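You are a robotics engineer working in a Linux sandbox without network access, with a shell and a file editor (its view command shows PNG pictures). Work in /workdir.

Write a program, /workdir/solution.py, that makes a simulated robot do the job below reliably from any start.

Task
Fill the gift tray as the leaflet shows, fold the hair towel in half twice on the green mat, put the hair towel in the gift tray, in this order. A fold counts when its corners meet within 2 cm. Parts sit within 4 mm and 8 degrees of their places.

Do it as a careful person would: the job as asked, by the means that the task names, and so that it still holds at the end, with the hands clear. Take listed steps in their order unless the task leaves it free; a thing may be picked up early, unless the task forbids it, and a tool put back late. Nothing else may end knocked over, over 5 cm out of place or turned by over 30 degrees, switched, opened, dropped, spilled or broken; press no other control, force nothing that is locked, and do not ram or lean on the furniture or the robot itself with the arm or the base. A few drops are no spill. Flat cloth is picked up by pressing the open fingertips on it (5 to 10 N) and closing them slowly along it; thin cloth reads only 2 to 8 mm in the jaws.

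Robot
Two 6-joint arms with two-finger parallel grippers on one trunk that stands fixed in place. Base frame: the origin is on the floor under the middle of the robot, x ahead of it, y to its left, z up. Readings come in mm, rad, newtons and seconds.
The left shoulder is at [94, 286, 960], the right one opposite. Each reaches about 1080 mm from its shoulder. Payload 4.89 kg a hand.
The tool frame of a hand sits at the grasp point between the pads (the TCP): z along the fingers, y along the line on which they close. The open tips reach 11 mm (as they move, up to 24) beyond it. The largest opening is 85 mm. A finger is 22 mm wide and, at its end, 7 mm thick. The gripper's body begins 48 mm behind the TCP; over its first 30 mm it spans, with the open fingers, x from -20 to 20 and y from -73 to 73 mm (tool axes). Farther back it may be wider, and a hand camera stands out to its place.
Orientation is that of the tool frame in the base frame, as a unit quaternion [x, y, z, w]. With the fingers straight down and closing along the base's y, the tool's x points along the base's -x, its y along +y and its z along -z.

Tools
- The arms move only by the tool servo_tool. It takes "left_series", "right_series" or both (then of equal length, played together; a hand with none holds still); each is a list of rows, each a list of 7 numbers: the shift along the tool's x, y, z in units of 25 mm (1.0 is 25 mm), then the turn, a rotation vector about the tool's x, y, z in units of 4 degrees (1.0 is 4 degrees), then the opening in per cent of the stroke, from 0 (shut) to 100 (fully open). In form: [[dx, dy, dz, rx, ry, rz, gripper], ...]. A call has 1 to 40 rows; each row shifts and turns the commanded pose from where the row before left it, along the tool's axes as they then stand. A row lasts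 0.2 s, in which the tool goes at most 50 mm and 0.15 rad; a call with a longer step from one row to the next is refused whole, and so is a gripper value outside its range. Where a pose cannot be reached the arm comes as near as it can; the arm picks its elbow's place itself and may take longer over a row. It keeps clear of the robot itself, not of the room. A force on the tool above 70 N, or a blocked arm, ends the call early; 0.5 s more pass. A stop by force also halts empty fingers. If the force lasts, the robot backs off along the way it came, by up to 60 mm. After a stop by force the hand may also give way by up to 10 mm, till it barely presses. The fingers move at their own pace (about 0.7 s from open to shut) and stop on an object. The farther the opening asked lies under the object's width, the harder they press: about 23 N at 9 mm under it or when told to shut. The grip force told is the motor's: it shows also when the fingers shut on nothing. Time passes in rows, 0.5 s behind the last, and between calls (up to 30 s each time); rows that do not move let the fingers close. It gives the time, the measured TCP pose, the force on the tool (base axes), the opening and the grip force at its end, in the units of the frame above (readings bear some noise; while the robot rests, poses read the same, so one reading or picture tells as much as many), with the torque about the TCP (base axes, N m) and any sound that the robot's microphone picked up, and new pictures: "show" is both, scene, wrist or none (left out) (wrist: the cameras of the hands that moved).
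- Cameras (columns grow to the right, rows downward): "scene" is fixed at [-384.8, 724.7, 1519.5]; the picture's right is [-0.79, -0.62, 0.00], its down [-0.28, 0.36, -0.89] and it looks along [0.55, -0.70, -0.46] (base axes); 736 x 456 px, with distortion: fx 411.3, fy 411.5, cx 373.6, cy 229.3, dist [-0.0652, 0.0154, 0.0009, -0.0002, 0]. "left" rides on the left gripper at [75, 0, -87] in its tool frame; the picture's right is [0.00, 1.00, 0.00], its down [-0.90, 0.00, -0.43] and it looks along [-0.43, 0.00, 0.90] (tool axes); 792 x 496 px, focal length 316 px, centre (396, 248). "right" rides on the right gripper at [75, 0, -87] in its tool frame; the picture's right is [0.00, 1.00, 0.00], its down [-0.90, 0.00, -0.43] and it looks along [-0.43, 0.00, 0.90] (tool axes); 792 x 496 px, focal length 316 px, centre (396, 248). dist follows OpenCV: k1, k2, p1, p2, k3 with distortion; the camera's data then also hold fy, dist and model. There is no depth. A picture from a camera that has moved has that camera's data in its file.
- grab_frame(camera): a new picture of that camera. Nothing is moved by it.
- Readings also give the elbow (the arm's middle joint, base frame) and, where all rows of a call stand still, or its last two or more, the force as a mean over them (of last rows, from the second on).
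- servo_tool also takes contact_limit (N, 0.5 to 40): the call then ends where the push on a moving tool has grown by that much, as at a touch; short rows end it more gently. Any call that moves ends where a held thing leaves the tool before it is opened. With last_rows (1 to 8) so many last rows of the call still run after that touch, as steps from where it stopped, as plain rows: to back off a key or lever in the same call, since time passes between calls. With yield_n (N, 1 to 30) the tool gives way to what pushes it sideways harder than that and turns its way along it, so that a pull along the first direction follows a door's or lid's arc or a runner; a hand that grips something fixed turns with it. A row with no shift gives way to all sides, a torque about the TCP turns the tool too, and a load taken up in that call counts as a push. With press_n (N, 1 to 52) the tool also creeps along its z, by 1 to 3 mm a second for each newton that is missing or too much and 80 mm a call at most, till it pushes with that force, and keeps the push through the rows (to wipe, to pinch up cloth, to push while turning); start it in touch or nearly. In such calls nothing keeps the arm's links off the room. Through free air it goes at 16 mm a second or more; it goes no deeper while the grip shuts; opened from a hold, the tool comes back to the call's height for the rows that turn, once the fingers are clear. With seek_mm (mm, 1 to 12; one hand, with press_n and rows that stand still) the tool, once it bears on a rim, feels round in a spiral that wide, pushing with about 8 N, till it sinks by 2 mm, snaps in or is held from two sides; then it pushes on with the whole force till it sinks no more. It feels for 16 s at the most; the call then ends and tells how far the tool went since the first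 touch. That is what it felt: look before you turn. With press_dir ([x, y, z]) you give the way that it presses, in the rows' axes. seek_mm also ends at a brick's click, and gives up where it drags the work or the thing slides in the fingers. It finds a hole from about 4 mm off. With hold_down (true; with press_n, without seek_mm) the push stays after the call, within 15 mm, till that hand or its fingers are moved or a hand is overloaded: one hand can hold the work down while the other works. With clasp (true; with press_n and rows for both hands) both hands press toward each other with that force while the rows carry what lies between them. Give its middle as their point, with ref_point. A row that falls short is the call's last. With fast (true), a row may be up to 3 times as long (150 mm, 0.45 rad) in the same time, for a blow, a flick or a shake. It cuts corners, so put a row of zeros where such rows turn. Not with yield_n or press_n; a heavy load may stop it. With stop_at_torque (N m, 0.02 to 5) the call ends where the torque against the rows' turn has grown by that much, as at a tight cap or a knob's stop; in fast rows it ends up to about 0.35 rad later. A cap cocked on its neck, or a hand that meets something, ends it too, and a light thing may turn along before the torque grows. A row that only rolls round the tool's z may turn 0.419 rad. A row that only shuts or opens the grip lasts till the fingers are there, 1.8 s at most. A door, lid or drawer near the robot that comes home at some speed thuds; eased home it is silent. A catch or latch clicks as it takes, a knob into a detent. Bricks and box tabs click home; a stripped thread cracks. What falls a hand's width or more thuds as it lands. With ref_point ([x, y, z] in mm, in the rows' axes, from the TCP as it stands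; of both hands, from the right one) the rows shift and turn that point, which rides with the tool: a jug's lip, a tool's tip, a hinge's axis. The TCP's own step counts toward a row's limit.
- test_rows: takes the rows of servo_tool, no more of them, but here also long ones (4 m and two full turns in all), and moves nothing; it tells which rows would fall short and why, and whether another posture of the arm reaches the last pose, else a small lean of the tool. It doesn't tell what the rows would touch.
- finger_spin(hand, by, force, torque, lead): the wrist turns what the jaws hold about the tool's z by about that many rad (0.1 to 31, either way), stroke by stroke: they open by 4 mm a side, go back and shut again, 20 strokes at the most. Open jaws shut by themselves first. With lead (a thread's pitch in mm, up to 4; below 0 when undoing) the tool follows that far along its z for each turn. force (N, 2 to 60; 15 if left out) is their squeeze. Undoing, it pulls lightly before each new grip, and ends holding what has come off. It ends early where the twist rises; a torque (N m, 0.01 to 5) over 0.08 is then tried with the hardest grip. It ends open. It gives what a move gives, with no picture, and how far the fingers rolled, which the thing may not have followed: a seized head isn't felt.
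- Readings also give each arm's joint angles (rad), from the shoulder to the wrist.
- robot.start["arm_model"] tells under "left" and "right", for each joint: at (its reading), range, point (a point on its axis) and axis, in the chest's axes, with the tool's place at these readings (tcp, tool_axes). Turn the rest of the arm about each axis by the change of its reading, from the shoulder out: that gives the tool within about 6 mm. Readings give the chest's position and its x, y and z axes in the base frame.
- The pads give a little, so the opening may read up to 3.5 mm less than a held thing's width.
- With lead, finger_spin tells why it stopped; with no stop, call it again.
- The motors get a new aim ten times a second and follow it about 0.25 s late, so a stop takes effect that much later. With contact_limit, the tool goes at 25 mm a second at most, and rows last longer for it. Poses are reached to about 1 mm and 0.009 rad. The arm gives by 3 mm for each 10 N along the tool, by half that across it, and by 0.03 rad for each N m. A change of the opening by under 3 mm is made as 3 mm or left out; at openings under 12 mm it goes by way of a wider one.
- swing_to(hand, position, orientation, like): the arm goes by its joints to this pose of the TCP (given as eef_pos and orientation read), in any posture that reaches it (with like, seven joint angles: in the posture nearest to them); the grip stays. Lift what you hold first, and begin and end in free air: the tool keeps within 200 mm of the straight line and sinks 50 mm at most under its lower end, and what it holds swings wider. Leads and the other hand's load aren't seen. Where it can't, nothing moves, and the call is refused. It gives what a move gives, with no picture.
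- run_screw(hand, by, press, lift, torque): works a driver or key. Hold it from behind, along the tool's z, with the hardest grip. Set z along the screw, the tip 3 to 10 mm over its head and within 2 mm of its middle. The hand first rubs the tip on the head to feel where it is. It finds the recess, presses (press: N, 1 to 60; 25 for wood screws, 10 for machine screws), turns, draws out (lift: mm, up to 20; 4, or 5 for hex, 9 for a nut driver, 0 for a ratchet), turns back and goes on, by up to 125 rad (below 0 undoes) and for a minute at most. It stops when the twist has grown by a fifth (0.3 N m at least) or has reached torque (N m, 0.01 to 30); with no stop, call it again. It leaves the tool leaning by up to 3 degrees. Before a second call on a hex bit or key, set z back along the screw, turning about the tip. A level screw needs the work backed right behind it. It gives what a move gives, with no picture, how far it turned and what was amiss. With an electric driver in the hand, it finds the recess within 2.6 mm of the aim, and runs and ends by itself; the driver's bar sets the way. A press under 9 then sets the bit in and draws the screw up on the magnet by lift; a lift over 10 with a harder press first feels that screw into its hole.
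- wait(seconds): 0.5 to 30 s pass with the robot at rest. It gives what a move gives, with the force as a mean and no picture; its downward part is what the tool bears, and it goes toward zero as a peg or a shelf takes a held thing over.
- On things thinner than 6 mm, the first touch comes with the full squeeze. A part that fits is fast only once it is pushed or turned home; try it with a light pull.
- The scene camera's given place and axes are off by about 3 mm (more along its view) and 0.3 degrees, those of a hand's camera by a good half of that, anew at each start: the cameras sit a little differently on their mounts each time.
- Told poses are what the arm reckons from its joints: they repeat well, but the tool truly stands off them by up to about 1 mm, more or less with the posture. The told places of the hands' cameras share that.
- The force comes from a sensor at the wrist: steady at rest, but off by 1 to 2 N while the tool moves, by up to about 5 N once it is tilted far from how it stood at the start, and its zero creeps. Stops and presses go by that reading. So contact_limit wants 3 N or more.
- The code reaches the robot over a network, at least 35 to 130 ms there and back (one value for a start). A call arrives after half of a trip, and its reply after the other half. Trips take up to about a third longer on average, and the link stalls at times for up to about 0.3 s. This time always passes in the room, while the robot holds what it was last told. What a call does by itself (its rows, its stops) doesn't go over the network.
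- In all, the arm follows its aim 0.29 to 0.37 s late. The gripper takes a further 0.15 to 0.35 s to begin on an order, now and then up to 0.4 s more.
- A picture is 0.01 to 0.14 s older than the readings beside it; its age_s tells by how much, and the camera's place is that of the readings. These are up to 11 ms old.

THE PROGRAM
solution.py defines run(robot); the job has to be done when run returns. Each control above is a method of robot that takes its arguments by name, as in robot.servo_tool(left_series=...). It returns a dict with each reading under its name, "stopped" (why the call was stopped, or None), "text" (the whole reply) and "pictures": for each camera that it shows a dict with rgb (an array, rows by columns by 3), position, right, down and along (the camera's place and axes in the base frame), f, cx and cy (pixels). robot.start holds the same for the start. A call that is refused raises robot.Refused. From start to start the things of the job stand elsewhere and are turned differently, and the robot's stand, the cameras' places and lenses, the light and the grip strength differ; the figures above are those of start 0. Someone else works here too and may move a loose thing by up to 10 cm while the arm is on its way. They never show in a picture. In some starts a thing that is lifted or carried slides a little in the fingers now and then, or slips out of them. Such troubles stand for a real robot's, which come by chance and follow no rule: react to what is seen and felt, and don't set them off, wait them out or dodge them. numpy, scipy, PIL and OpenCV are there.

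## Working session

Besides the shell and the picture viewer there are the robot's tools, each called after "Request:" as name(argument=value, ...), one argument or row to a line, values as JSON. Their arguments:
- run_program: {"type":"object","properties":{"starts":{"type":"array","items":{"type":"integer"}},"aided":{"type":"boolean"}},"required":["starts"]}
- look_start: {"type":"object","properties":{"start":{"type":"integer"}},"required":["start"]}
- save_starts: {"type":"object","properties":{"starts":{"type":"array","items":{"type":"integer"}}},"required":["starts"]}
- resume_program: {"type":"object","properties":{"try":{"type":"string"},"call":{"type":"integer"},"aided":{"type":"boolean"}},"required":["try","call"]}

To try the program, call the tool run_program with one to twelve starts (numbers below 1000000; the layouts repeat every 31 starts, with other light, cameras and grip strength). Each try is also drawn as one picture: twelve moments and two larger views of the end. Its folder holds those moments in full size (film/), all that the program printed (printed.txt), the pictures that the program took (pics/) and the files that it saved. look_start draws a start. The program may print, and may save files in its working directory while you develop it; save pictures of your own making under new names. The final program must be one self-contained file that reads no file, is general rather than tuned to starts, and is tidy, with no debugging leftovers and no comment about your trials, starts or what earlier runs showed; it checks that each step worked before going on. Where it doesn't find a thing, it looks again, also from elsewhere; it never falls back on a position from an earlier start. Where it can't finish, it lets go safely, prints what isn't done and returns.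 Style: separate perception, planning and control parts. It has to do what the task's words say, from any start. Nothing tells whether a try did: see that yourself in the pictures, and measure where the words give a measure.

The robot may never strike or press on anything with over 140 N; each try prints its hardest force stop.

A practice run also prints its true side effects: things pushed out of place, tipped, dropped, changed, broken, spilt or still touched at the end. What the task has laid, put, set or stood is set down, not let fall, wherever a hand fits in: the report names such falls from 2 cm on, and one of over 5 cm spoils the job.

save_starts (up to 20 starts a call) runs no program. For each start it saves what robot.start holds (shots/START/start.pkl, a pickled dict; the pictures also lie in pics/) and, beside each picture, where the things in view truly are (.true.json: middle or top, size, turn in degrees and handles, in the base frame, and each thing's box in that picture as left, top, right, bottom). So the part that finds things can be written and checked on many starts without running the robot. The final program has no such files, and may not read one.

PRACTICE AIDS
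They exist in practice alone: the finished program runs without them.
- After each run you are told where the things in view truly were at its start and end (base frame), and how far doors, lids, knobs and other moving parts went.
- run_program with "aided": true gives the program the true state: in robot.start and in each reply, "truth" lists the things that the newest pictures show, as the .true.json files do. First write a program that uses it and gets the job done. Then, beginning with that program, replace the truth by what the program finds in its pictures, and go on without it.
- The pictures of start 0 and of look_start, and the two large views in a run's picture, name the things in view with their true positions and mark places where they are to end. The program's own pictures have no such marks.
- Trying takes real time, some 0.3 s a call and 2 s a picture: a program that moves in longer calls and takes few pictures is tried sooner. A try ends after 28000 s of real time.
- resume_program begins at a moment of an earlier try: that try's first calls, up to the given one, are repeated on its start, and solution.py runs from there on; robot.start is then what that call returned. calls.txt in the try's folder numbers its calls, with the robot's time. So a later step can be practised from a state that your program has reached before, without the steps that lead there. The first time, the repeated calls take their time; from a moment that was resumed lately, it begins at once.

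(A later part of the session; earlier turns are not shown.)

```bash
cd /workdir && cp solution.py final_v7.py && cp -r src src_v7 && python3 -m py_compile solution.py && cat dev/summ.py | head -40
```

```text
import json,pickle,glob,sys
import numpy as np
for i in range(40):
    T={}
    for c in ['scene','left','right']:
        for t in json.load(open(f'shots/{i}/pics/000_{c}.true.json'))['things']:
            k=t['name']+('_top' if 'top' in t else '')
            T[k]=t
    s=pickle.load(open(f'shots/{i}/start.pkl','rb'))
    def g(k):
        t=T.get(k)
        if not t: return '-'
        c=t.get('centre',t.get('top'))
        return f"({c[0]:.0f},{c[1]:.0f},{t.get('yaw',0):.0f})"
    print(i,'tray',g('gift tray'),'mat',g('green mat_top'),'tw',g('hair towel'),'sh',g('mini shampoo'),'co',g('mini conditioner'),'ge',g('mini shower gel'),'so',g('wrapped soap'),[k for k in T if k not in('gift tray','green mat_top','hair towel','mini shampoo','mini conditioner','mini shower gel','wrapped soap','gift tray_top')], np.round(s['left_eef_pos']).astype(int),np.round(s['right_eef_pos']).astype(int))
```

Request:
run_program(
  starts=[1012,1013,1014,1015,1016,1017,1018,1019,1020,1021,1022,1023],
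  aided=false,
)

```text
start 1012: the program ran to its end; ended at 473 s after 192 calls; force stops 0; side effects: none; picture: runs/063_start1012/film.png
truly, at the start (base frame, mm): mini shampoo middle [406.0, -67.0, 782.0], turned 59.0 degrees; mini conditioner middle [504.0, -160.0, 782.0], turned -127.0 degrees; mini shower gel middle [465.0, -96.0, 782.0], turned -148.0 degrees; wrapped soap middle [433.0, -138.0, 760.0], turned 39.0 degrees; hair towel middle [829.0, -282.0, 761.0], its own corners [[833.0, -297.0, 745.0], [980.0, -239.0, 747.0], [751.0, -161.0, 745.0], [660.0, -291.0, 745.0]], 36% lying open; green mat top [799.0, -269.0, 742.0], turned -45.0 degrees; gift tray top [586.0, 70.0, 745.0], turned -135.0 degrees; gift tray middle [562.0, 46.0, 757.0], turned -135.0 degrees
truly, at the end (base frame, mm): mini shampoo middle [426.0, 47.0, 787.0], turned 58.0 degrees; mini conditioner middle [466.0, 6.0, 787.0], turned -124.0 degrees; mini shower gel middle [507.0, -36.0, 787.0], turned -147.0 degrees; wrapped soap middle [558.0, -86.0, 765.0], turned 45.0 degrees; hair towel middle [583.0, 85.0, 757.0], its own corners [[694.0, 66.0, 748.0], [702.0, 62.0, 754.0], [699.0, 55.0, 760.0], [695.0, 65.0, 765.0]], 26% lying open; green mat top [799.0, -269.0, 742.0], turned -45.0 degrees; gift tray top [588.0, 71.0, 745.0], turned -135.0 degrees
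truly, parts that move: red mailer left inner wall turns from 90 (shut) to 0 (open) degrees: -0 at the start, -0 to -0 on the way, -0 at the end; red mailer left wall top turns from 90 (shut) to 0 (open) degrees: -0 at the start, -0 to -0 on the way, -0 at the end; red mailer left back ear turns from 90 (shut) to 0 (open) degrees: 0 at the start, 0 to 0 on the way, 0 at the end; red mailer left lid wing turns from 90 (shut) to 0 (open) degrees: 0 at the start, 0 to 0 on the way, 0 at the end; red mailer left outer wall turns from 90 (shut) to 0 (open) degrees: -0 at the start, -0 to -0 on the way, -0 at the end; red mailer left front ear turns from 90 (shut) to 0 (open) degrees: -0 at the start, -0 to -0 on the way, -0 at the end; red mailer front wall turns from 90 (shut) to 0 (open) degrees: 0 at the start, 0 to 0 on the way, 0 at the end; red mailer lid turns from 90 (shut) to 0 (open) degrees: -0 at the start, -0 to -0 on the way, -0 at the end
Trying again: stopped in row 5 (right hand): the held thing left the tool; the commanded pose is now the measured one
Folded once: the towel's edges are 8 mm apart at its corners.
Folded twice: the towel's edges are 8 mm apart at its corners.
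In the tray: the towel's edges are 6 mm apart at its corners.
Done.

start 1013: the program ran to its end; ended at 404 s after 184 calls; force stops 0; side effects: none; picture: runs/063_start1013/film.png
truly, at the start (base frame, mm): mini shampoo middle [632.0, 440.0, 782.0], turned -85.0 degrees; mini conditioner middle [652.0, 382.0, 782.0], turned -136.0 degrees; mini shower gel middle [645.0, 319.0, 782.0], turned -56.0 degrees; wrapped soap middle [632.0, 252.0, 760.0], turned -47.0 degrees; hair towel middle [763.0, -97.0, 763.0], its own corners [[748.0, -105.0, 745.0], [888.0, -177.0, 746.0], [815.0, 28.0, 745.0], [625.0, -2.0, 745.0]], 34% lying open; green mat top [775.0, -55.0, 742.0], turned -90.0 degrees; gift tray top [864.0, 335.0, 745.0], turned 180.0 degrees; gift tray middle [830.0, 335.0, 757.0], turned 180.0 degrees
truly, at the end (base frame, mm): mini shampoo middle [733.0, 433.0, 787.0], turned -85.0 degrees; mini conditioner middle [733.0, 374.0, 787.0], turned -136.0 degrees; mini shower gel middle [732.0, 318.0, 787.0], turned -56.0 degrees; wrapped soap middle [733.0, 245.0, 765.0], turned 0.0 degrees; hair towel middle [869.0, 348.0, 757.0], its own corners [[933.0, 255.0, 748.0], [939.0, 249.0, 753.0], [939.0, 248.0, 759.0], [941.0, 260.0, 766.0]], 28% lying open; green mat top [775.0, -55.0, 742.0], turned -90.0 degrees; gift tray top [864.0, 335.0, 745.0], turned 180.0 degrees; red mailer left front ear middle [656.0, -528.0, 741.0], turned to -0.0 degrees (shut 90.0, open 0.0); red mailer front wall middle [655.0, -635.0, 741.0], turned to 0.0 degrees (shut 90.0, open 0.0); red mailer left inner wall middle [733.0, -461.0, 741.0], turned to -0.0 degrees (shut 90.0, open 0.0); red mailer left wall top middle [733.0, -490.0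, 741.0], turned to -0.0 degrees (shut 90.0, open 0.0); red mailer left outer wall middle [733.0, -520.0, 741.0], turned to -0.0 degrees (shut 90.0, open 0.0)
truly, parts that move: red mailer left front ear turns from 90 (shut) to 0 (open) degrees: -0 at the start, -0 to -0 on the way, -0 at the end; red mailer front wall turns from 90 (shut) to 0 (open) degrees: 0 at the start, 0 to 0 on the way, 0 at the end; red mailer left inner wall turns from 90 (shut) to 0 (open) degrees: -0 at the start, -0 to -0 on the way, -0 at the end; red mailer left wall top turns from 90 (shut) to 0 (open) degrees: -0 at the start, -0 to -0 on the way, -0 at the end; red mailer left outer wall turns from 90 (shut) to 0 (open) degrees: -0 at the start, -0 to -0 on the way, -0 at the end; red mailer left back ear turns from 90 (shut) to 0 (open) degrees: 0 at the start, 0 to 0 on the way, 0 at the end; red mailer left lid wing turns from 90 (shut) to 0 (open) degrees: 0 at the start, 0 to 0 on the way, 0 at the end; red mailer lid turns from 90 (shut) to 0 (open) degrees: -0 at the start, -0 to -0 on the way, -0 at the end
Trying again: stopped in row 5 (right hand): the held thing left the tool; the commanded pose is now the measured one
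Folded once: the towel's edges are 6 mm apart at its corners.
Folded twice: the towel's edges are 6 mm apart at its corners.
In the tray: the towel's edges are 10 mm apart at its corners.
Done.

start 1014: the program ran to its end; ended at 371 s after 177 calls; force stops 0; side effects: none; picture: runs/063_start1014/film.png
truly, at the start (base frame, mm): mini shampoo middle [636.0, 536.0, 782.0], turned -72.0 degrees; mini conditioner middle [629.0, 442.0, 782.0], turned 45.0 degrees; mini shower gel middle [649.0, 337.0, 782.0], turned -92.0 degrees; wrapped soap middle [642.0, 264.0, 760.0], turned 20.0 degrees; hair towel middle [754.0, -106.0, 764.0], its own corners [[749.0, -105.0, 745.0], [850.0, -204.0, 748.0], [857.0, -26.0, 745.0], [654.0, 38.0, 745.0]], 32% lying open; green mat top [775.0, -5.0, 742.0], turned -90.0 degrees; gift tray top [864.0, 385.0, 745.0], turned 180.0 degrees; gift tray middle [830.0, 385.0, 757.0], turned 180.0 degrees
truly, at the end (base frame, mm): mini shampoo middle [733.0, 483.0, 787.0], turned -72.0 degrees; mini conditioner middle [731.0, 424.0, 787.0], turned 45.0 degrees; mini shower gel middle [731.0, 366.0, 787.0], turned -92.0 degrees; wrapped soap middle [731.0, 295.0, 765.0], turned 0.0 degrees; hair towel middle [870.0, 398.0, 757.0], its own corners [[933.0, 310.0, 748.0], [936.0, 306.0, 754.0], [936.0, 288.0, 760.0], [938.0, 305.0, 765.0]], 26% lying open; green mat top [775.0, -5.0, 742.0], turned -90.0 degrees; gift tray top [864.0, 385.0, 745.0], turned 180.0 degrees; red mailer left front ear middle [656.0, -478.0, 741.0], turned to -0.0 degrees (shut 90.0, open 0.0); red mailer front wall middle [655.0, -585.0, 741.0], turned to 0.0 degrees (shut 90.0, open 0.0); red mailer left outer wall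 middle [733.0, -470.0, 741.0], turned to -0.0 degrees (shut 90.0, open 0.0); red mailer left wall top middle [733.0, -440.0, 741.0], turned to -0.0 degrees (shut 90.0, open 0.0); red mailer left inner wall middle [733.0, -411.0, 741.0], turned to -0.0 degrees (shut 90.0, open 0.0); red mailer middle [733.0, -585.0, 741.0], turned -90.0 degrees; red mailer right front ear middle [656.0, -692.0, 741.0], turned to -0.0 degrees (shut 90.0, open 0.0)
truly, parts that move: red mailer left front ear turns from 90 (shut) to 0 (open) degrees: -0 at the start, -0 to -0 on the way, -0 at the end; red mailer front wall turns from 90 (shut) to 0 (open) degrees: 0 at the start, 0 to 0 on the way, 0 at the end; red mailer left outer wall turns from 90 (shut) to 0 (open) degrees: -0 at the start, -0 to -0 on the way, -0 at the end; red mailer left wall top turns from 90 (shut) to 0 (open) degrees: -0 at the start, -0 to -0 on the way, -0 at the end; red mailer left inner wall turns from 90 (shut) to 0 (open) degrees: -0 at the start, -0 to -0 on the way, -0 at the end; red mailer left back ear turns from 90 (shut) to 0 (open) degrees: 0 at the start, 0 to 0 on the way, 0 at the end; red mailer left lid wing turns from 90 (shut) to 0 (open) degrees: 0 at the start, 0 to 0 on the way, 0 at the end; red mailer back wall turns from 90 (shut) to 0 (open) degrees: -0 at the start, -0 to -0 on the way, -0 at the end
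Folded once: the towel's edges are 7 mm apart at its corners.
Folded twice: the towel's edges are 13 mm apart at its corners.
In the tray: the towel's edges are 13 mm apart at its corners.
Done.

start 1015: the program ran to its end; ended at 376 s after 164 calls; force stops 0; side effects: none; picture: runs/063_start1015/film.png
truly, at the start (base frame, mm): mini shampoo middle [688.0, 517.0, 782.0], turned 179.0 degrees; mini conditioner middle [662.0, 434.0, 782.0], turned 167.0 degrees; mini shower gel middle [691.0, 375.0, 782.0], turned -84.0 degrees; wrapped soap middle [690.0, 302.0, 760.0], turned -146.0 degrees; hair towel middle [821.0, -123.0, 764.0], its own corners [[812.0, -139.0, 745.0], [934.0, -209.0, 746.0], [891.0, 1.0, 745.0], [694.0, -7.0, 745.0]], 33% lying open; green mat top [825.0, -5.0, 742.0], turned -90.0 degrees; gift tray top [914.0, 385.0, 745.0], turned 180.0 degrees
truly, at the end (base frame, mm): mini shampoo middle [784.0, 481.0, 787.0], turned 179.0 degrees; mini conditioner middle [784.0, 424.0, 787.0], turned 168.0 degrees; mini shower gel middle [784.0, 366.0, 787.0], turned -84.0 degrees; wrapped soap middle [784.0, 295.0, 765.0], turned -180.0 degrees; hair towel middle [913.0, 400.0, 757.0], its own corners [[983.0, 314.0, 748.0], [986.0, 304.0, 753.0], [987.0, 302.0, 759.0], [985.0, 311.0, 765.0]], 26% lying open; green mat top [825.0, -5.0, 742.0], turned -90.0 degrees; gift tray top [915.0, 384.0, 745.0], turned 180.0 degrees; red mailer left front ear middle [706.0, -478.0, 741.0], turned to -0.0 degrees (shut 90.0, open 0.0); red mailer front wall middle [705.0, -585.0, 741.0], turned to 0.0 degrees (shut 90.0, open 0.0)
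truly, parts that move: red mailer left front ear turns from 90 (shut) to 0 (open) degrees: -0 at the start, -0 to -0 on the way, -0 at the end; red mailer front wall turns from 90 (shut) to 0 (open) degrees: 0 at the start, 0 to 0 on the way, 0 at the end; red mailer left inner wall turns from 90 (shut) to 0 (open) degrees: -0 at the start, -0 to -0 on the way, -0 at the end; red mailer left wall top turns from 90 (shut) to 0 (open) degrees: -0 at the start, -0 to -0 on the way, -0 at the end; red mailer left outer wall turns from 90 (shut) to 0 (open) degrees: -0 at the start, -0 to -0 on the way, -0 at the end; red mailer left back ear turns from 90 (shut) to 0 (open) degrees: 0 at the start, 0 to 0 on the way, 0 at the end; red mailer left lid wing turns from 90 (shut) to 0 (open) degrees: 0 at the start, 0 to 0 on the way, 0 at the end; red mailer lid turns from 90 (shut) to 0 (open) degrees: -0 at the start, -0 to -0 on the way, -0 at the end
Folded once: the towel's edges are 7 mm apart at its corners.
Folded twice: the towel's edges are 6 mm apart at its corners.
In the tray: the towel's edges are 6 mm apart at its corners.
Done.

start 1016: the program ran to its end; ended at 812 s after 309 calls; force stops 0; side effects: none; picture: runs/063_start1016/film.png
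truly, at the start (base frame, mm): mini shampoo middle [320.0, -67.0, 782.0], turned 47.0 degrees; mini conditioner middle [429.0, -54.0, 782.0], turned -29.0 degrees; mini shower gel middle [505.0, -71.0, 782.0], turned -100.0 degrees; wrapped soap middle [563.0, -78.0, 760.0], turned -4.0 degrees; hair towel middle [949.0, 51.0, 765.0], its own corners [[957.0, 43.0, 745.0], [1040.0, 167.0, 747.0], [870.0, 121.0, 746.0], [828.0, -71.0, 745.0]], 30% lying open; green mat top [855.0, 75.0, 742.0], turned 0.0 degrees; gift tray top [465.0, 164.0, 745.0], turned -90.0 degrees; gift leaflet middle [675.0, 425.0, 873.0], turned 5.0 degrees; gift tray middle [465.0, 130.0, 757.0], turned -90.0 degrees
truly, at the end (base frame, mm): mini shampoo middle [367.0, 33.0, 787.0], turned 47.0 degrees; mini conditioner middle [424.0, 33.0, 787.0], turned -29.0 degrees; mini shower gel middle [483.0, 31.0, 787.0], turned -101.0 degrees; wrapped soap middle [554.0, 33.0, 765.0], turned -90.0 degrees; hair towel middle [448.0, 161.0, 757.0], its own corners [[556.0, 221.0, 751.0], [542.0, 222.0, 748.0], [544.0, 218.0, 768.0], [553.0, 221.0, 759.0]], 27% lying open; green mat top [855.0, 75.0, 742.0], turned 0.0 degrees; gift leaflet middle [675.0, 425.0, 873.0], turned 5.0 degrees; gift tray middle [465.0, 130.0, 757.0], turned -90.0 degrees
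truly, parts that move: red mailer left inner wall turns from 90 (shut) to 0 (open) degrees: -0 at the start, -0 to -0 on the way, -0 at the end; red mailer left wall top turns from 90 (shut) to 0 (open) degrees: -0 at the start, -0 to -0 on the way, -0 at the end; red mailer left back ear turns from 90 (shut) to 0 (open) degrees: 0 at the start, 0 to 0 on the way, 0 at the end; red mailer left outer wall turns from 90 (shut) to 0 (open) degrees: -0 at the start, -0 to -0 on the way, -0 at the end; red mailer left lid wing turns from 90 (shut) to 0 (open) degrees: 0 at the start, 0 to 0 on the way, 0 at the end; red mailer left front ear turns from 90 (shut) to 0 (open) degrees: -0 at the start, -0 to -0 on the way, -0 at the end; red mailer back wall turns from 90 (shut) to 0 (open) degrees: -0 at the start, -0 to -0 on the way, -0 at the end; red mailer lid turns from 90 (shut) to 0 (open) degrees: -0 at the start, -0 to -0 on the way, -0 at the end
Trying again: the towel slipped from the fingers
Folded once: the towel's edges are 10 mm apart at its corners.
Folded twice: the towel's edges are 10 mm apart at its corners.
In the tray: the towel's edges are 10 mm apart at its corners.
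Done.

start 1017: the program ran to its end; ended at 679 s after 279 calls; force stops 0; side effects: none; picture: runs/063_start1017/film.png
truly, at the start (base frame, mm): mini shampoo middle [641.0, 507.0, 782.0], turned -40.0 degrees; mini conditioner middle [641.0, 434.0, 782.0], turned -93.0 degrees; mini shower gel middle [651.0, 379.0, 782.0], turned -33.0 degrees; wrapped soap middle [636.0, 291.0, 760.0], turned -66.0 degrees; hair towel middle [775.0, -118.0, 765.0], its own corners [[764.0, -132.0, 745.0], [882.0, -218.0, 748.0], [867.0, -56.0, 745.0], [660.0, 16.0, 745.0]], 32% lying open; green mat top [775.0, -5.0, 742.0], turned -90.0 degrees; gift tray top [864.0, 385.0, 745.0], turned 180.0 degrees; gift tray middle [830.0, 385.0, 757.0], turned 180.0 degrees
truly, at the end (base frame, mm): mini shampoo middle [733.0, 482.0, 787.0], turned -40.0 degrees; mini conditioner middle [733.0, 424.0, 787.0], turned -93.0 degrees; mini shower gel middle [733.0, 366.0, 787.0], turned -33.0 degrees; wrapped soap middle [732.0, 295.0, 765.0], turned 0.0 degrees; hair towel middle [870.0, 401.0, 757.0], its own corners [[940.0, 294.0, 754.0], [940.0, 310.0, 765.0], [931.0, 310.0, 748.0], [938.0, 303.0, 750.0]], 28% lying open; green mat top [775.0, -5.0, 742.0], turned -90.0 degrees; red mailer left front ear middle [656.0, -478.0, 741.0], turned to -0.0 degrees (shut 90.0, open 0.0); red mailer front wall middle [655.0, -585.0, 741.0], turned to 0.0 degrees (shut 90.0, open 0.0); red mailer left outer wall middle [733.0, -470.0, 741.0], turned to -0.0 degrees (shut 90.0, open 0.0); red mailer left wall top middle [733.0, -440.0, 741.0], turned to -0.0 degrees (shut 90.0, open 0.0); red mailer left inner wall middle [733.0, -411.0, 741.0], turned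 to -0.0 degrees (shut 90.0, open 0.0); red mailer middle [733.0, -585.0, 741.0], turned -90.0 degrees; red mailer right front ear middle [656.0, -693.0, 741.0], turned to -0.0 degrees (shut 90.0, open 0.0)
truly, parts that move: red mailer left front ear turns from 90 (shut) to 0 (open) degrees: -0 at the start, -0 to -0 on the way, -0 at the end; red mailer front wall turns from 90 (shut) to 0 (open) degrees: 0 at the start, 0 to 0 on the way, 0 at the end; red mailer left outer wall turns from 90 (shut) to 0 (open) degrees: -0 at the start, -0 to -0 on the way, -0 at the end; red mailer left wall top turns from 90 (shut) to 0 (open) degrees: -0 at the start, -0 to -0 on the way, -0 at the end; red mailer left inner wall turns from 90 (shut) to 0 (open) degrees: -0 at the start, -0 to -0 on the way, -0 at the end; red mailer left back ear turns from 90 (shut) to 0 (open) degrees: 0 at the start, 0 to 0 on the way, 0 at the end; red mailer left lid wing turns from 90 (shut) to 0 (open) degrees: 0 at the start, 0 to 0 on the way, 0 at the end; red mailer lid turns from 90 (shut) to 0 (open) degrees: -0 at the start, -0 to -0 on the way, -0 at the end
Folded once: the towel's edges are 10 mm apart at its corners.
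Folded twice: the towel's edges are 14 mm apart at its corners.
Folded once: the towel's edges are 6 mm apart at its corners.
Folded twice: the towel's edges are 14 mm apart at its corners.
In the tray: the towel's edges are 12 mm apart at its corners.
Done.

start 1018: the program ran to its end; ended at 454 s after 208 calls; force stops 1, the hardest at 70 N; side effects: none; picture: runs/063_start1018/film.png
truly, at the start (base frame, mm): mini shampoo middle [706.0, 497.0, 782.0], turned 98.0 degrees; mini conditioner middle [673.0, 441.0, 782.0], turned 179.0 degrees; mini shower gel middle [709.0, 376.0, 782.0], turned 44.0 degrees; wrapped soap middle [687.0, 274.0, 760.0], turned -74.0 degrees; hair towel middle [846.0, -87.0, 764.0], its own corners [[841.0, -95.0, 745.0], [960.0, -169.0, 746.0], [936.0, 8.0, 745.0], [718.0, 41.0, 747.0]], 33% lying open; green mat top [825.0, -5.0, 742.0], turned -90.0 degrees; gift tray top [914.0, 385.0, 745.0], turned 180.0 degrees; gift tray middle [880.0, 385.0, 757.0], turned 180.0 degrees
truly, at the end (base frame, mm): mini shampoo middle [783.0, 483.0, 787.0], turned 99.0 degrees; mini conditioner middle [783.0, 425.0, 787.0], turned 169.0 degrees; mini shower gel middle [783.0, 367.0, 787.0], turned 44.0 degrees; wrapped soap middle [783.0, 295.0, 765.0], turned 0.0 degrees; hair towel middle [918.0, 398.0, 757.0], its own corners [[989.0, 317.0, 748.0], [994.0, 308.0, 753.0], [994.0, 296.0, 757.0], [994.0, 310.0, 765.0]], 26% lying open; green mat top [825.0, -5.0, 742.0], turned -90.0 degrees; gift tray top [914.0, 385.0, 745.0], turned 180.0 degrees; red mailer left front ear middle [706.0, -478.0, 741.0], turned to -0.0 degrees (shut 90.0, open 0.0); red mailer front wall middle [705.0, -585.0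, 741.0], turned to 0.0 degrees (shut 90.0, open 0.0)
truly, parts that move: red mailer left front ear turns from 90 (shut) to 0 (open) degrees: -0 at the start, -0 to -0 on the way, -0 at the end; red mailer front wall turns from 90 (shut) to 0 (open) degrees: 0 at the start, 0 to 0 on the way, 0 at the end; red mailer left inner wall turns from 90 (shut) to 0 (open) degrees: -0 at the start, -0 to -0 on the way, -0 at the end; red mailer left outer wall turns from 90 (shut) to 0 (open) degrees: -0 at the start, -0 to -0 on the way, -0 at the end; red mailer left back ear turns from 90 (shut) to 0 (open) degrees: 0 at the start, 0 to 0 on the way, 0 at the end; red mailer left wall top turns from 90 (shut) to 0 (open) degrees: -0 at the start, -0 to -0 on the way, -0 at the end; red mailer left lid wing turns from 90 (shut) to 0 (open) degrees: 0 at the start, 0 to 0 on the way, 0 at the end; red mailer lid turns from 90 (shut) to 0 (open) degrees: -0 at the start, -0 to -0 on the way, -0 at the end
Trying again: stopped in row 8 (left hand): the held thing left the tool; the commanded pose is now the measured one
Folded once: the towel's edges are 6 mm apart at its corners.
Folded twice: the towel's edges are 11 mm apart at its corners.
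In the tray: the towel's edges are 12 mm apart at its corners.
Done.

start 1019: the program ran to its end; ended at 621 s after 265 calls; force stops 0; side effects: none; picture: runs/063_start1019/film.png
truly, at the start (base frame, mm): mini shampoo middle [649.0, 377.0, 782.0], turned -126.0 degrees; mini conditioner middle [650.0, 318.0, 782.0], turned 177.0 degrees; mini shower gel middle [635.0, 217.0, 782.0], turned -80.0 degrees; wrapped soap middle [632.0, 141.0, 760.0], turned -168.0 degrees; hair towel middle [780.0, -262.0, 764.0], its own corners [[773.0, -268.0, 746.0], [893.0, -351.0, 746.0], [853.0, -134.0, 745.0], [658.0, -138.0, 745.0]], 34% lying open; green mat top [775.0, -155.0, 742.0], turned -90.0 degrees; gift tray top [864.0, 235.0, 745.0], turned 180.0 degrees; gift tray middle [830.0, 235.0, 757.0], turned 180.0 degrees
truly, at the end (base frame, mm): mini shampoo middle [734.0, 332.0, 787.0], turned -124.0 degrees; mini conditioner middle [735.0, 274.0, 787.0], turned 172.0 degrees; mini shower gel middle [735.0, 216.0, 787.0], turned -79.0 degrees; wrapped soap middle [735.0, 145.0, 765.0], turned 180.0 degrees; hair towel middle [863.0, 255.0, 757.0], its own corners [[922.0, 154.0, 748.0], [923.0, 149.0, 754.0], [924.0, 150.0, 760.0], [923.0, 162.0, 765.0]], 26% lying open; green mat top [775.0, -155.0, 742.0], turned -90.0 degrees; gift tray top [866.0, 235.0, 745.0], turned -180.0 degrees; red mailer left front ear middle [656.0, -628.0, 741.0], turned to -0.0 degrees (shut 90.0, open 0.0); red mailer left inner wall middle [733.0, -561.0, 741.0], turned to -0.0 degrees (shut 90.0, open 0.0); red mailer left wall top middle [733.0, -590.0, 741.0], turned to -0.0 degrees (shut 90.0, open 0.0)
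truly, parts that move: red mailer left front ear turns from 90 (shut) to 0 (open) degrees: -0 at the start, -0 to -0 on the way, -0 at the end; red mailer left inner wall turns from 90 (shut) to 0 (open) degrees: -0 at the start, -0 to -0 on the way, -0 at the end; red mailer left wall top turns from 90 (shut) to 0 (open) degrees: -0 at the start, -0 to -0 on the way, -0 at the end; red mailer left outer wall turns from 90 (shut) to 0 (open) degrees: -0 at the start, -0 to -0 on the way, -0 at the end; red mailer left back ear turns from 90 (shut) to 0 (open) degrees: 0 at the start, 0 to 0 on the way, 0 at the end; red mailer left lid wing turns from 90 (shut) to 0 (open) degrees: 0 at the start, 0 to 0 on the way, 0 at the end; red mailer lid turns from 90 (shut) to 0 (open) degrees: -0 at the start, -0 to -0 on the way, -0 at the end; red mailer back wall turns from 90 (shut) to 0 (open) degrees: -0 at the start, -0 to -0 on the way, -0 at the end
Trying again: the soap is not in the jaws
Folded once: the towel's edges are 6 mm apart at its corners.
Folded twice: the towel's edges are 12 mm apart at its corners.
In the tray: the towel's edges are 10 mm apart at its corners.
Done.

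start 1020: the program ran to its end; ended at 1360 s after 490 calls; force stops 0; side effects: none; picture: runs/063_start1020/film.png
truly, at the start (base frame, mm): mini shampoo middle [688.0, 602.0, 782.0], turned -22.0 degrees; mini conditioner middle [694.0, 545.0, 782.0], turned -84.0 degrees; mini shower gel middle [698.0, 449.0, 782.0], turned -9.0 degrees; wrapped soap middle [680.0, 381.0, 760.0], turned -148.0 degrees; hair towel middle [825.0, -13.0, 765.0], its own corners [[812.0, -43.0, 745.0], [932.0, -116.0, 749.0], [907.0, 42.0, 745.0], [717.0, 118.0, 747.0]], 31% lying open; green mat top [825.0, 95.0, 742.0], turned -90.0 degrees; gift tray top [914.0, 485.0, 745.0], turned 180.0 degrees; red mailer left inner wall middle [783.0, -311.0, 741.0], turned to -0.0 degrees (shut 90.0, open 0.0)
truly, at the end (base frame, mm): mini shampoo middle [784.0, 582.0, 787.0], turned -22.0 degrees; mini conditioner middle [782.0, 524.0, 787.0], turned -81.0 degrees; mini shower gel middle [783.0, 466.0, 787.0], turned -9.0 degrees; wrapped soap middle [782.0, 395.0, 765.0], turned 180.0 degrees; hair towel middle [919.0, 499.0, 757.0], its own corners [[997.0, 402.0, 757.0], [996.0, 417.0, 764.0], [987.0, 413.0, 748.0], [996.0, 406.0, 750.0]], 26% lying open; green mat top [825.0, 95.0, 742.0], turned -90.0 degrees; gift tray top [914.0, 485.0, 745.0], turned 180.0 degrees; red mailer front wall middle [705.0, -485.0, 741.0], turned to 0.0 degrees (shut 90.0, open 0.0); red mailer left front ear middle [706.0, -378.0, 741.0], turned to -0.0 degrees (shut 90.0, open 0.0); red mailer right front ear middle [706.0, -593.0, 741.0], turned to -0.0 degrees (shut 90.0, open 0.0)
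truly, parts that move: red mailer left inner wall turns from 90 (shut) to 0 (open) degrees: -0 at the start, -0 to -0 on the way, -0 at the end; red mailer front wall turns from 90 (shut) to 0 (open) degrees: 0 at the start, 0 to 0 on the way, 0 at the end; red mailer left front ear turns from 90 (shut) to 0 (open) degrees: -0 at the start, -0 to -0 on the way, -0 at the end; red mailer right front ear turns from 90 (shut) to 0 (open) degrees: -0 at the start, -0 to -0 on the way, -0 at the end; red mailer left wall top turns from 90 (shut) to 0 (open) degrees: -0 at the start, -0 to -0 on the way, -0 at the end; red mailer left back ear turns from 90 (shut) to 0 (open) degrees: 0 at the start, 0 to 0 on the way, 0 at the end; red mailer left lid wing turns from 90 (shut) to 0 (open) degrees: 0 at the start, 0 to 0 on the way, 0 at the end; red mailer left outer wall turns from 90 (shut) to 0 (open) degrees: -0 at the start, -0 to -0 on the way, -0 at the end
Trying again: stopped in row 5 (left hand): the held thing left the tool; the commanded pose is now the measured one
Folded once: the towel's edges are 8 mm apart at its corners.
Folded twice: the towel's edges are 15 mm apart at its corners.
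Folded once: the towel's edges are 6 mm apart at its corners.
Folded twice: the towel's edges are 8 mm apart at its corners.
In the tray: the towel's edges are 13 mm apart at its corners.
Done.

start 1021: the program ran to its end; ended at 398 s after 177 calls; force stops 0; side effects: none; picture: runs/063_start1021/film.png
truly, at the start (base frame, mm): mini shampoo middle [631.0, 353.0, 782.0], turned -150.0 degrees; mini conditioner middle [627.0, 290.0, 782.0], turned -92.0 degrees; mini shower gel middle [634.0, 220.0, 782.0], turned 81.0 degrees; wrapped soap middle [623.0, 154.0, 760.0], turned 173.0 degrees; hair towel middle [794.0, -205.0, 764.0], its own corners [[784.0, -218.0, 745.0], [879.0, -323.0, 747.0], [900.0, -117.0, 745.0], [714.0, -59.0, 746.0]], 34% lying open; green mat top [775.0, -155.0, 742.0], turned -90.0 degrees; gift tray top [864.0, 235.0, 745.0], turned 180.0 degrees; gift tray middle [830.0, 235.0, 757.0], turned 180.0 degrees
truly, at the end (base frame, mm): mini shampoo middle [733.0, 333.0, 787.0], turned -150.0 degrees; mini conditioner middle [733.0, 275.0, 787.0], turned -92.0 degrees; mini shower gel middle [733.0, 216.0, 787.0], turned 81.0 degrees; wrapped soap middle [733.0, 144.0, 765.0], turned -180.0 degrees; hair towel middle [868.0, 246.0, 757.0], its own corners [[929.0, 151.0, 748.0], [932.0, 144.0, 753.0], [930.0, 142.0, 759.0], [932.0, 154.0, 765.0]], 26% lying open; green mat top [775.0, -155.0, 742.0], turned -90.0 degrees; gift tray top [864.0, 235.0, 745.0], turned 180.0 degrees; red mailer left front ear middle [656.0, -628.0, 741.0], turned to -0.0 degrees (shut 90.0, open 0.0); red mailer left inner wall middle [733.0, -561.0, 741.0], turned to -0.0 degrees (shut 90.0, open 0.0)
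truly, parts that move: red mailer left front ear turns from 90 (shut) to 0 (open) degrees: -0 at the start, -0 to -0 on the way, -0 at the end; red mailer left inner wall turns from 90 (shut) to 0 (open) degrees: -0 at the start, -0 to -0 on the way, -0 at the end; red mailer left wall top turns from 90 (shut) to 0 (open) degrees: -0 at the start, -0 to -0 on the way, -0 at the end; red mailer left back ear turns from 90 (shut) to 0 (open) degrees: 0 at the start, 0 to 0 on the way, 0 at the end; red mailer left outer wall turns from 90 (shut) to 0 (open) degrees: -0 at the start, -0 to -0 on the way, -0 at the end; red mailer left lid wing turns from 90 (shut) to 0 (open) degrees: 0 at the start, 0 to 0 on the way, 0 at the end; red mailer lid turns from 90 (shut) to 0 (open) degrees: -0 at the start, -0 to -0 on the way, -0 at the end; red mailer back wall turns from 90 (shut) to 0 (open) degrees: -0 at the start, -0 to -0 on the way, -0 at the end
Folded once: the towel's edges are 6 mm apart at its corners.
Folded twice: the towel's edges are 6 mm apart at its corners.
In the tray: the towel's edges are 10 mm apart at its corners.
Done.

start 1022: the program ran to its end; ended at 1647 s after 788 calls; force stops 0; side effects: none; picture: runs/063_start1022/film.png
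truly, at the start (base frame, mm): mini shampoo middle [688.0, 510.0, 782.0], turned 57.0 degrees; mini conditioner middle [675.0, 330.0, 782.0], turned -175.0 degrees; mini shower gel middle [696.0, 400.0, 782.0], turned -72.0 degrees; wrapped soap middle [703.0, 275.0, 760.0], turned 88.0 degrees; hair towel middle [801.0, -122.0, 763.0], its own corners [[795.0, -133.0, 745.0], [921.0, -217.0, 749.0], [865.0, -8.0, 745.0], [679.0, -7.0, 745.0]], 33% lying open; green mat top [825.0, -5.0, 742.0], turned -90.0 degrees; gift tray top [914.0, 385.0, 745.0], turned 180.0 degrees
truly, at the end (base frame, mm): mini shampoo middle [785.0, 485.0, 787.0], turned 57.0 degrees; mini conditioner middle [785.0, 427.0, 787.0], turned -175.0 degrees; mini shower gel middle [784.0, 369.0, 787.0], turned -78.0 degrees; hair towel middle [925.0, 392.0, 767.0], its own corners [[994.0, 317.0, 748.0], [1001.0, 311.0, 752.0], [1000.0, 297.0, 754.0], [1000.0, 314.0, 764.0]], 24% lying open; green mat top [825.0, -5.0, 742.0], turned -90.0 degrees; gift tray top [916.0, 387.0, 745.0], turned 180.0 degrees; red mailer left front ear middle [706.0, -478.0, 741.0], turned to -0.0 degrees (shut 90.0, open 0.0); red mailer front wall middle [705.0, -585.0, 741.0], turned to 0.0 degrees (shut 90.0, open 0.0)
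truly, parts that move: red mailer left front ear turns from 90 (shut) to 0 (open) degrees: -0 at the start, -0 to -0 on the way, -0 at the end; red mailer front wall turns from 90 (shut) to 0 (open) degrees: 0 at the start, 0 to 0 on the way, 0 at the end; red mailer left inner wall turns from 90 (shut) to 0 (open) degrees: -0 at the start, -0 to -0 on the way, -0 at the end; red mailer left outer wall turns from 90 (shut) to 0 (open) degrees: -0 at the start, -0 to -0 on the way, -0 at the end; red mailer left back ear turns from 90 (shut) to 0 (open) degrees: 0 at the start, 0 to 0 on the way, 0 at the end; red mailer left wall top turns from 90 (shut) to 0 (open) degrees: -0 at the start, -0 to -0 on the way, -0 at the end; red mailer left lid wing turns from 90 (shut) to 0 (open) degrees: 0 at the start, 0 to 0 on the way, 0 at the end; red mailer back wall turns from 90 (shut) to 0 (open) degrees: -0 at the start, -0 to -0 on the way, -0 at the end
Trying again: stopped in row 17 (left hand): the held thing left the tool; the commanded pose is now the measured one
Trying again: the soap is not in the jaws
Trying again: the soap is not in the jaws
Trying again: the soap is not in the jaws
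Trying again: the soap is not in the jaws
Trying again: the soap is not in the jaws
Trying again: the soap is not in the jaws
Trying again: the soap is not in the jaws
Trying again: the soap is not in the jaws
Trying again: the soap is not in the jaws
Trying again: the soap is not in the jaws
Trying again: the soap is not in the jaws
Trying again: the soap is not in the jaws
Trying again: the soap is not in the jaws
Folded once: the towel's edges are 6 mm apart at its corners.
Folded twice: the towel's edges are 7 mm apart at its corners.
Folded once: the towel's edges are 8 mm apart at its corners.
Folded twice: the towel's edges are 12 mm apart at its corners.
In the tray: the towel's edges are 11 mm apart at its corners.
Trying again: the soap is not in the jaws
Trying again: the soap is not in the jaws
Trying again: the soap is not in the jaws
Trying again: the soap is not in the jaws
Trying again: the soap is not in the jaws
Trying again: the soap is not in the jaws
Trying again: the soap is not in the jaws
Trying again: the soap is not in the jaws
Trying again: the soap is not in the jaws
Trying again: the soap is not in the jaws
Trying again: the soap is not in the jaws
Trying again: the soap is not in the jaws
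Trying again: the soap is not in the jaws
Trying again: the soap is not in the jaws
Not done: the soap is not in its place

start 1023: the program ran to its end; ended at 488 s after 221 calls; force stops 0; side effects: none; picture: runs/063_start1023/film.png
truly, at the start (base frame, mm): mini shampoo middle [654.0, 365.0, 782.0], turned 115.0 degrees; mini conditioner middle [629.0, 277.0, 782.0], turned 74.0 degrees; mini shower gel middle [655.0, 218.0, 782.0], turned -85.0 degrees; wrapped soap middle [635.0, 143.0, 760.0], turned 158.0 degrees; hair towel middle [795.0, -185.0, 762.0], its own corners [[793.0, -189.0, 746.0], [919.0, -281.0, 749.0], [865.0, -75.0, 745.0], [678.0, -76.0, 745.0]], 38% lying open; green mat top [775.0, -155.0, 742.0], turned -90.0 degrees; gift tray top [864.0, 235.0, 745.0], turned 180.0 degrees; red mailer left inner wall middle [733.0, -561.0, 741.0], turned to -0.0 degrees (shut 90.0, open 0.0); gift tray middle [830.0, 235.0, 757.0], turned 180.0 degrees; red mailer left wall top middle [733.0, -590.0, 741.0], turned to -0.0 degrees (shut 90.0, open 0.0); red mailer left outer wall middle [733.0, -620.0, 741.0], turned to -0.0 degrees (shut 90.0, open 0.0); red mailer left front ear middle [656.0, -628.0, 741.0], turned to -0.0 degrees (shut 90.0, open 0.0)
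truly, at the end (base frame, mm): mini shampoo middle [733.0, 333.0, 787.0], turned 115.0 degrees; mini conditioner middle [733.0, 275.0, 787.0], turned 79.0 degrees; mini shower gel middle [733.0, 216.0, 787.0], turned -82.0 degrees; wrapped soap middle [732.0, 144.0, 765.0], turned -180.0 degrees; hair towel middle [861.0, 251.0, 757.0], its own corners [[926.0, 156.0, 748.0], [931.0, 151.0, 754.0], [926.0, 147.0, 759.0], [927.0, 160.0, 766.0]], 26% lying open; green mat top [775.0, -155.0, 742.0], turned -90.0 degrees; gift tray top [864.0, 235.0, 745.0], turned 180.0 degrees; red mailer left front ear middle [656.0, -628.0, 741.0], turned to -0.0 degrees (shut 90.0, open 0.0); red mailer left inner wall middle [733.0, -561.0, 741.0], turned to -0.0 degrees (shut 90.0, open 0.0); red mailer left wall top middle [733.0, -590.0, 741.0], turned to -0.0 degrees (shut 90.0, open 0.0)
truly, parts that move: red mailer left inner wall turns from 90 (shut) to 0 (open) degrees: -0 at the start, -0 to -0 on the way, -0 at the end; red mailer left wall top turns from 90 (shut) to 0 (open) degrees: -0 at the start, -0 to -0 on the way, -0 at the end; red mailer left outer wall turns from 90 (shut) to 0 (open) degrees: -0 at the start, -0 to -0 on the way, -0 at the end; red mailer left front ear turns from 90 (shut) to 0 (open) degrees: -0 at the start, -0 to -0 on the way, -0 at the end; red mailer left back ear turns from 90 (shut) to 0 (open) degrees: 0 at the start, 0 to 0 on the way, 0 at the end; red mailer left lid wing turns from 90 (shut) to 0 (open) degrees: 0 at the start, 0 to 0 on the way, 0 at the end; red mailer front wall turns from 90 (shut) to 0 (open) degrees: 0 at the start, 0 to 0 on the way, 0 at the end; red mailer lid turns from 90 (shut) to 0 (open) degrees: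 -0 at the start, -0 to -0 on the way, -0 at the end
Trying again: stopped in row 7 (left hand): the held thing left the tool; the commanded pose is now the measured one
Folded once: the towel's edges are 6 mm apart at its corners.
Folded twice: the towel's edges are 11 mm apart at its corners.
In the tray: the towel's edges are 9 mm apart at its corners.
Done.
```

```bash
cd /workdir
cat src/f_tray.py
```

```text
# ================================================================= the job

class Bench:
    """Finds the mat and the tray, and keeps the room's record of them up to date."""

    def __init__(self, hands):
        self.hands, self.room = hands, hands.room

    def survey(self):
        """Find the mat and the tray from high above, tilting the cameras further where they are not seen."""
        hands, views = self.hands, []
        for height, tilt in ((440, 12), (480, 30), (480, -10)):
            goals = {h: Pose(at(hands.aim[h].p, TABLE + height), tool_axes(0.0, tilt * DEG)) for h in HANDS}
            near = {h: goal.toward(self.room.rest(h).raised(goal.p[2]), 0.5) for h, goal in goals.items()}
            hands.travel([goals, near], jaws=dict.fromkeys(HANDS, 0.0))
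            views += [hands.view(h) for h in HANDS]
            found = find_mat_and_tray(views)
            if found:
                self.room.mat, self.room.tray = found
                return
        raise Setback("the mat and the tray are not to be seen")

    def look_at_tray(self, turns=0):
        """A view of the tray's front row and the parts before it, which also brings the tray's frame up to date."""
        for attempt in range(3):
            tray = self.room.tray
            yaws = tray.yaw + np.roll([0, 180, 90, -90], -turns - attempt) * DEG
            view = self.hands.look(tray.point(WELL_ROW - 10, 0), 340, yaws)
            tray = fit_tray(view, tray, 18.0)
            if tray:
                self.room.tray = tray
                return view
            self.survey()
        raise Setback("the tray is not to be seen")


class Filler:
    """Puts the bottles and the soap into the tray's front row."""

    LOOK_HEIGHT = 255.0
    LIFT, HIGH_LIFT = 37.0, 91.0  # to clear the tray's walls, and the standing bottles too
    TRIES = 7

    def __init__(self, hands, bench):
        self.hands, self.bench, self.room = hands, bench, hands.room
        ends = self.room.tray.point(WELL_ROW, np.array([-150, 150]))
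        self.hand = min(HANDS, key=lambda h: np.linalg.norm(ends - self.room.arms[h].base[:2], axis=1).max())
        self.places = dict.fromkeys(PARTS)
        self.upset = set()  # parts that may have fallen over
        self.cramped = set()  # parts that have to be moved into the open before they can be gripped as usual

    def fill(self):
        """Put in each part that is not yet in its place, and tell which ones are still missing."""
        missing = self.take_stock()
        if missing:
            self.room.filled = False
            self.hands.calibrate(self.hand, self.room.tray.point(WELL_ROW, 0), self.LOOK_HEIGHT)
        for _ in range(2):
            for part in missing:
                self.persist(part)
            missing = missing and self.take_stock()
        self.room.filled = True
        return missing

    def persist(self, part):
        for attempt in range(self.TRIES):
            try:
                standing = part not in self.upset and attempt < 2
                if standing or self.stand_up(part, anyway=attempt == 4 or part in self.cramped):
                    self.put_in(part)
                return
            except Setback as setback:
                print(f"Trying again: {setback}")
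                self.let_go()

    def take_stock(self, turns=0):
        """Note where the parts stand, and tell which of them are not in their places."""
        view = self.bench.look_at_tray(turns)
        for part in PARTS:
            was_seated = self.is_seated(part, 7)
            self.places[part] = find_part(view, part, self.room.tray.moved(WELL_ROW, 0), (360, 560))
            if was_seated and not self.is_seated(part, 7):
                self.places[part] = self.find_at_seat(part) or self.places[part]
        note_stock(self)
        return [part for part in PARTS if part in self.upset or not self.is_seated(part, 7)]

    def find_at_seat(self, part):
        return find_part(self.look_down(self.seat(part).o), part, self.seat(part), (120, 120), TRAY_FLOOR)

    def seat(self, part):
        return self.room.tray.moved(WELL_ROW, part.seat)

    def is_seated(self, part, within):
        place, seat = self.places[part], self.seat(part)
        return (place is not None and length(place.o - seat.o) < within
                and (part.hue is not None or abs(wrap(place.yaw - seat.yaw, np.pi)) < 8 * DEG))

    def floor(self, xy):
        return TRAY_FLOOR if self.room.tray.holds(xy, TRAY_SIZE) else TABLE

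    def other_bottles(self, part):
        return [place.o for other, place in self.places.items()
                if place and other is not part and other.hue is not None]

    def along_row(self):
        """The two ways to hold the hand across the row, the one nearer to its present turn first."""
        facing = bearing(-self.hands.aim[self.hand].R[:, 0])
        return sorted(self.room.tray.yaw + np.array([90, -90]) * DEG, key=lambda yaw: abs(wrap(yaw - facing)))

    def look_down(self, xy):
        return self.hands.look(xy, self.LOOK_HEIGHT, self.along_row(), [self.hand], slants=(0, 8, 16), lead=0.0)

    def look_at_seat(self, part):
        """Take the tray's frame anew, from straight above a part's seat."""
        for attempt in range(3):
            tray = fit_tray(self.look_down(self.seat(part).o), self.room.tray)
            if tray:
                self.room.tray = tray
                return
            self.take_stock()
        raise Setback("the tray is not to be seen")

    def locate(self, part):
        """The part's place as seen from straight above it."""
        for attempt in range(4):
            known = self.places[part]
            if known:
                view = self.look_down(known.o)
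                place = self.places[part] = find_part(view, part, known, (240, 240), self.floor(known.o))
                if place and length(place.o - known.o) < 12:
                    return place
            if not self.places[part]:
                self.take_stock(attempt + 1)
        self.upset.add(part)
        raise Setback(f"the {part.name} is not seen standing")

    def put_in(self, part):
        self.look_at_seat(part)
        place = self.locate(part)
        origin = self.pick(part, place)
        seat = Pose(at(self.seat(part).o, TRAY_FLOOR + part.grip), tool_axes(self.along_row()[0]))
        self.set_down(part, seat)
        if not self.is_home(part, seat):
            self.set_down(part, origin)
            raise Setback(f"the {part.name} does not go into its place")
        self.let_go()
        self.places[part] = self.find_at_seat(part)
        note_seat(self, part)
        if not self.is_seated(part, 4.5):
            raise Setback(f"the {part.name} does not sit in its place")
        self.upset.discard(part)

    def pick(self, part, place):
        """Grip a standing part from above; the pose in which that was done."""
        hands, hand, opening = self.hands, self.hand, part.width + 13
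        row, others = self.along_row()[0], self.other_bottles(part)
        yaws = place.yaw + np.array([90, -90]) * DEG if part.hue is None else row + np.arange(0, 360, 15) * DEG
        yaws = sorted(yaws, key=lambda yaw: abs(wrap(yaw - row)) - min(finger_room(place.o, yaw, opening, others), 10))
        height = self.floor(place.o) + part.grip
        choices = [{hand: Pose(at(place.o, height + 65), tool_axes(yaw))} for yaw in yaws]
        above = hands.travel(choices, {hand: opening})[hand]
        now = find_part(hands.view(hand), part, place, (240, 240), self.floor(place.o))
        if now and length(now.o - place.o) > 13:
            self.places[part] = now
            raise Setback(f"the {part.name} has moved")
        self.upset.add(part)
        if jaw_room(self.room.tray, above.raised(height), opening) < 0:
            self.cramped.add(part)
            raise Setback(f"the {part.name} stands too near the tray's wall")
        hands.move({hand: [above.raised(height + 40)]})
        if hands.feel(hand, above.raised(height), 6):
            raise Setback(f"the fingers met something above the {part.name}")
        self.grip(hand, part, part.width)
        return hands.aim[hand]

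    def grip(self, hand, part, width):
        self.hands.set_jaws({hand: width - 12}, rows=3, rest=3)
        if abs(self.hands.opening(hand) - width + 1.5) > 4:
            raise Setback(f"the {part.name} is not in the jaws")

    def set_down(self, part, goal):
        """Carry the held part, as low as the other things allow, and lower it till it stands on something."""
        hands, hand, start = self.hands, self.hand, self.hands.aim[self.hand]
        way = low_way(start.p[:2], goal.p[:2], self.other_bottles(part), 43 if part.hue is not None else 52)
        height = TABLE + part.grip + part.slide + (self.LIFT if way else self.HIGH_LIFT)
        stops = [Pose(at(xy, height), axes) for xy, axes in zip(way or [start.p, goal.p], (start.R, goal.R, goal.R))]
        note_carry(self, part, way, stops)
        hands.move({hand: [*stops, goal.raised(part.rim + part.grip + part.slide + 6)]}, 120)
        for limit in (4, 6, 8):
            hands.feel(hand, goal.shifted(-2 * UP), limit, 20)
            if abs(hands.opening(hand) - part.width + 1.5) > 4:
                raise Setback(f"the {part.name} slipped from the fingers")
            if hands.pose(hand).p[2] < goal.p[2] + 8 or hands.force(hand)[2] > 3:
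                return

    def is_home(self, part, seat):
        """Whether the held part is down in its seat. One that has slid in the fingers gets there early."""
        hands, hand = self.hands, self.hand
        early = hands.pose(hand).p[2] - seat.p[2]
        if early < 8:
            return True
        tray = fit_tray(hands.view(hand), self.room.tray)
        note(' EARLY', part.name, round(early, 1), hands.force(hand).round(), tray and self.room.tray.local(tray.o).round(1), end='')
        if tray is None or length(tray.point(WELL_ROW, part.seat) - seat.p[:2]) > 5:
            return False
        if early > part.rim - TRAY_FLOOR - 3:
            hands.play({hand: [hands.aim[hand]] * 2}, press_n=8, seek_mm=4)
            note(' SEEK', (hands.pose(hand).p - seat.p).round(1), hands.reply['text'][:160], end='')
        return hands.pose(hand).p[2] - seat.p[2] < part.slide

    def let_go(self):
        """Lower whatever is held till it stands, open the fingers and rise."""
        hands = self.hands
        for hand in HANDS:
            holding = hands.opening(hand) > hands.jaws[hand] + 5
            if holding and hands.force(hand)[2] < 2 and hands.aim[hand].p[2] > TABLE + 75:
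                hands.feel(hand, hands.aim[hand].raised(TABLE + 35), 5)
            if hands.aim[hand].p[2] < SAFE:
                hands.set_jaws({hand: hands.opening(hand) + 12}, rows=2)
                hands.rise(hand)

    def search(self, part):
        """The pose of a part that may have fallen over or rolled away, or None."""
        hands, tray = self.hands, self.room.tray
        last = self.places[part] or self.seat(part)
        tried = self.other_bottles(part) if part.hue is None else []
        for u, v in ((-130, 0), (0, 0), (-130, -300), (-130, 300), (100, -300), (100, 300), (-130, -600)):
            try:
                view = hands.look(tray.point(u, v), 400, tray.yaw + np.array([0, 2, 1, -1]) * 90 * DEG)
            except Setback:
                continue
            standing = find_part(view, part, last, (360, 560))
            for near in patches(view, part, last)[:4] + ([standing.o] if standing else []):
                if self.room.mat.local(near)[0] < LEAFLET_FOOT and all(length(near - xy) > 25 for xy in tried):
                    tried.append(near)
                    pose = find_fallen(hands.look_around(near, 280), part, near, self.floor(near))
                    note_fallen(self, part, pose, near)
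                    if pose:
                        return pose
        return None

    def stand_up(self, part, anyway):
        """Bring a part to stand, in the empty bay unless it stands already; False if it is lost."""
        self.take_stock()
        for go in range(3):
            pose = self.search(part)
            if pose is None:
                return False
            self.places[part] = Frame(pose.p[:2], 0.0)
            standing = pose.R[2, 2] > 0.9 and pose.p[2] < self.floor(pose.p) + part.height / 2 + 12
            if standing and (go or not anyway):
                return True
            self.retrieve(part, pose)
        raise Setback(f"the {part.name} does not stand")

    def retrieve(self, part, lying):
        hands, plan = self.hands, plan_retrieval(self.room, part, lying, self.other_bottles(part))
        if plan is None:
            raise Setback(f"the {part.name} lies out of reach")
        hand, width, grip, down = plan
        hands.travel([{hand: grip.raised(SAFE)}], {hand: width + 16})
        hands.feel(hand, grip.shifted(-4 * UP), 4)
        hands.move({hand: [hands.aim[hand].shifted(1.5 * UP)]})
        self.grip(hand, part, width)
        hands.move({hand: [grip.raised(SAFE), down.raised(SAFE), down.shifted(25 * UP)]}, 120)
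        hands.feel(hand, down.shifted(-12 * UP), 4, 15)
        hands.set_jaws({hand: width + 16}, rows=4)
        hands.feel(hand, down.shifted(20 * UP - 40 * down.R[:, 2]), 8)
        hands.rise(hand)
        self.places[part] = self.room.tray.moved(BAY, 0)
        self.cramped.discard(part)
```

```bash
cd /workdir && cat > dev/mont3.py <<'E'
"""mont3.py RUN t0 t1 [cols] [every]: hand pictures of a time span (pictures matched to grab calls in order)"""
import glob,os,sys
from PIL import Image,ImageDraw
d='runs/'+sys.argv[1]; t0,t1=map(float,sys.argv[2:4]); n=int(sys.argv[4]) if sys.argv[4:] else 6; ev=int(sys.argv[5]) if sys.argv[5:] else 1
num=lambda f:int(os.path.basename(f).split('_')[0])
fs=[f for f in sorted(glob.glob(d+'/pics/*.png'),key=num) if num(f)>0]
gr=[l.split() for l in open(d+'/calls.txt') if 'grab_frame' in l]
sel=[(f,g) for f,g in zip(fs,gr) if t0<float(g[1])<t1][::ev][:48]
W=1500//n; H=W*496//792
im=Image.new('RGB',(W*n,H*((len(sel)+n-1)//n)))
for k,(f,g) in enumerate(sel):
    a=Image.open(f).convert('RGB').resize((W,H)); ImageDraw.Draw(a).text((2,2),f'{os.path.basename(f)[:-4]} call {g[0]} {g[1]}s',fill='yellow'); im.paste(a,(k%n*W,k//n*H))
if os.path.exists('view/a.png'): os.remove('view/a.png')
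im.save('view/a.png'); print(len(sel),len(fs),len(gr))
E
python3 dev/mont3.py 063_start1022 85 200 5
```

```text
18 208 208
```

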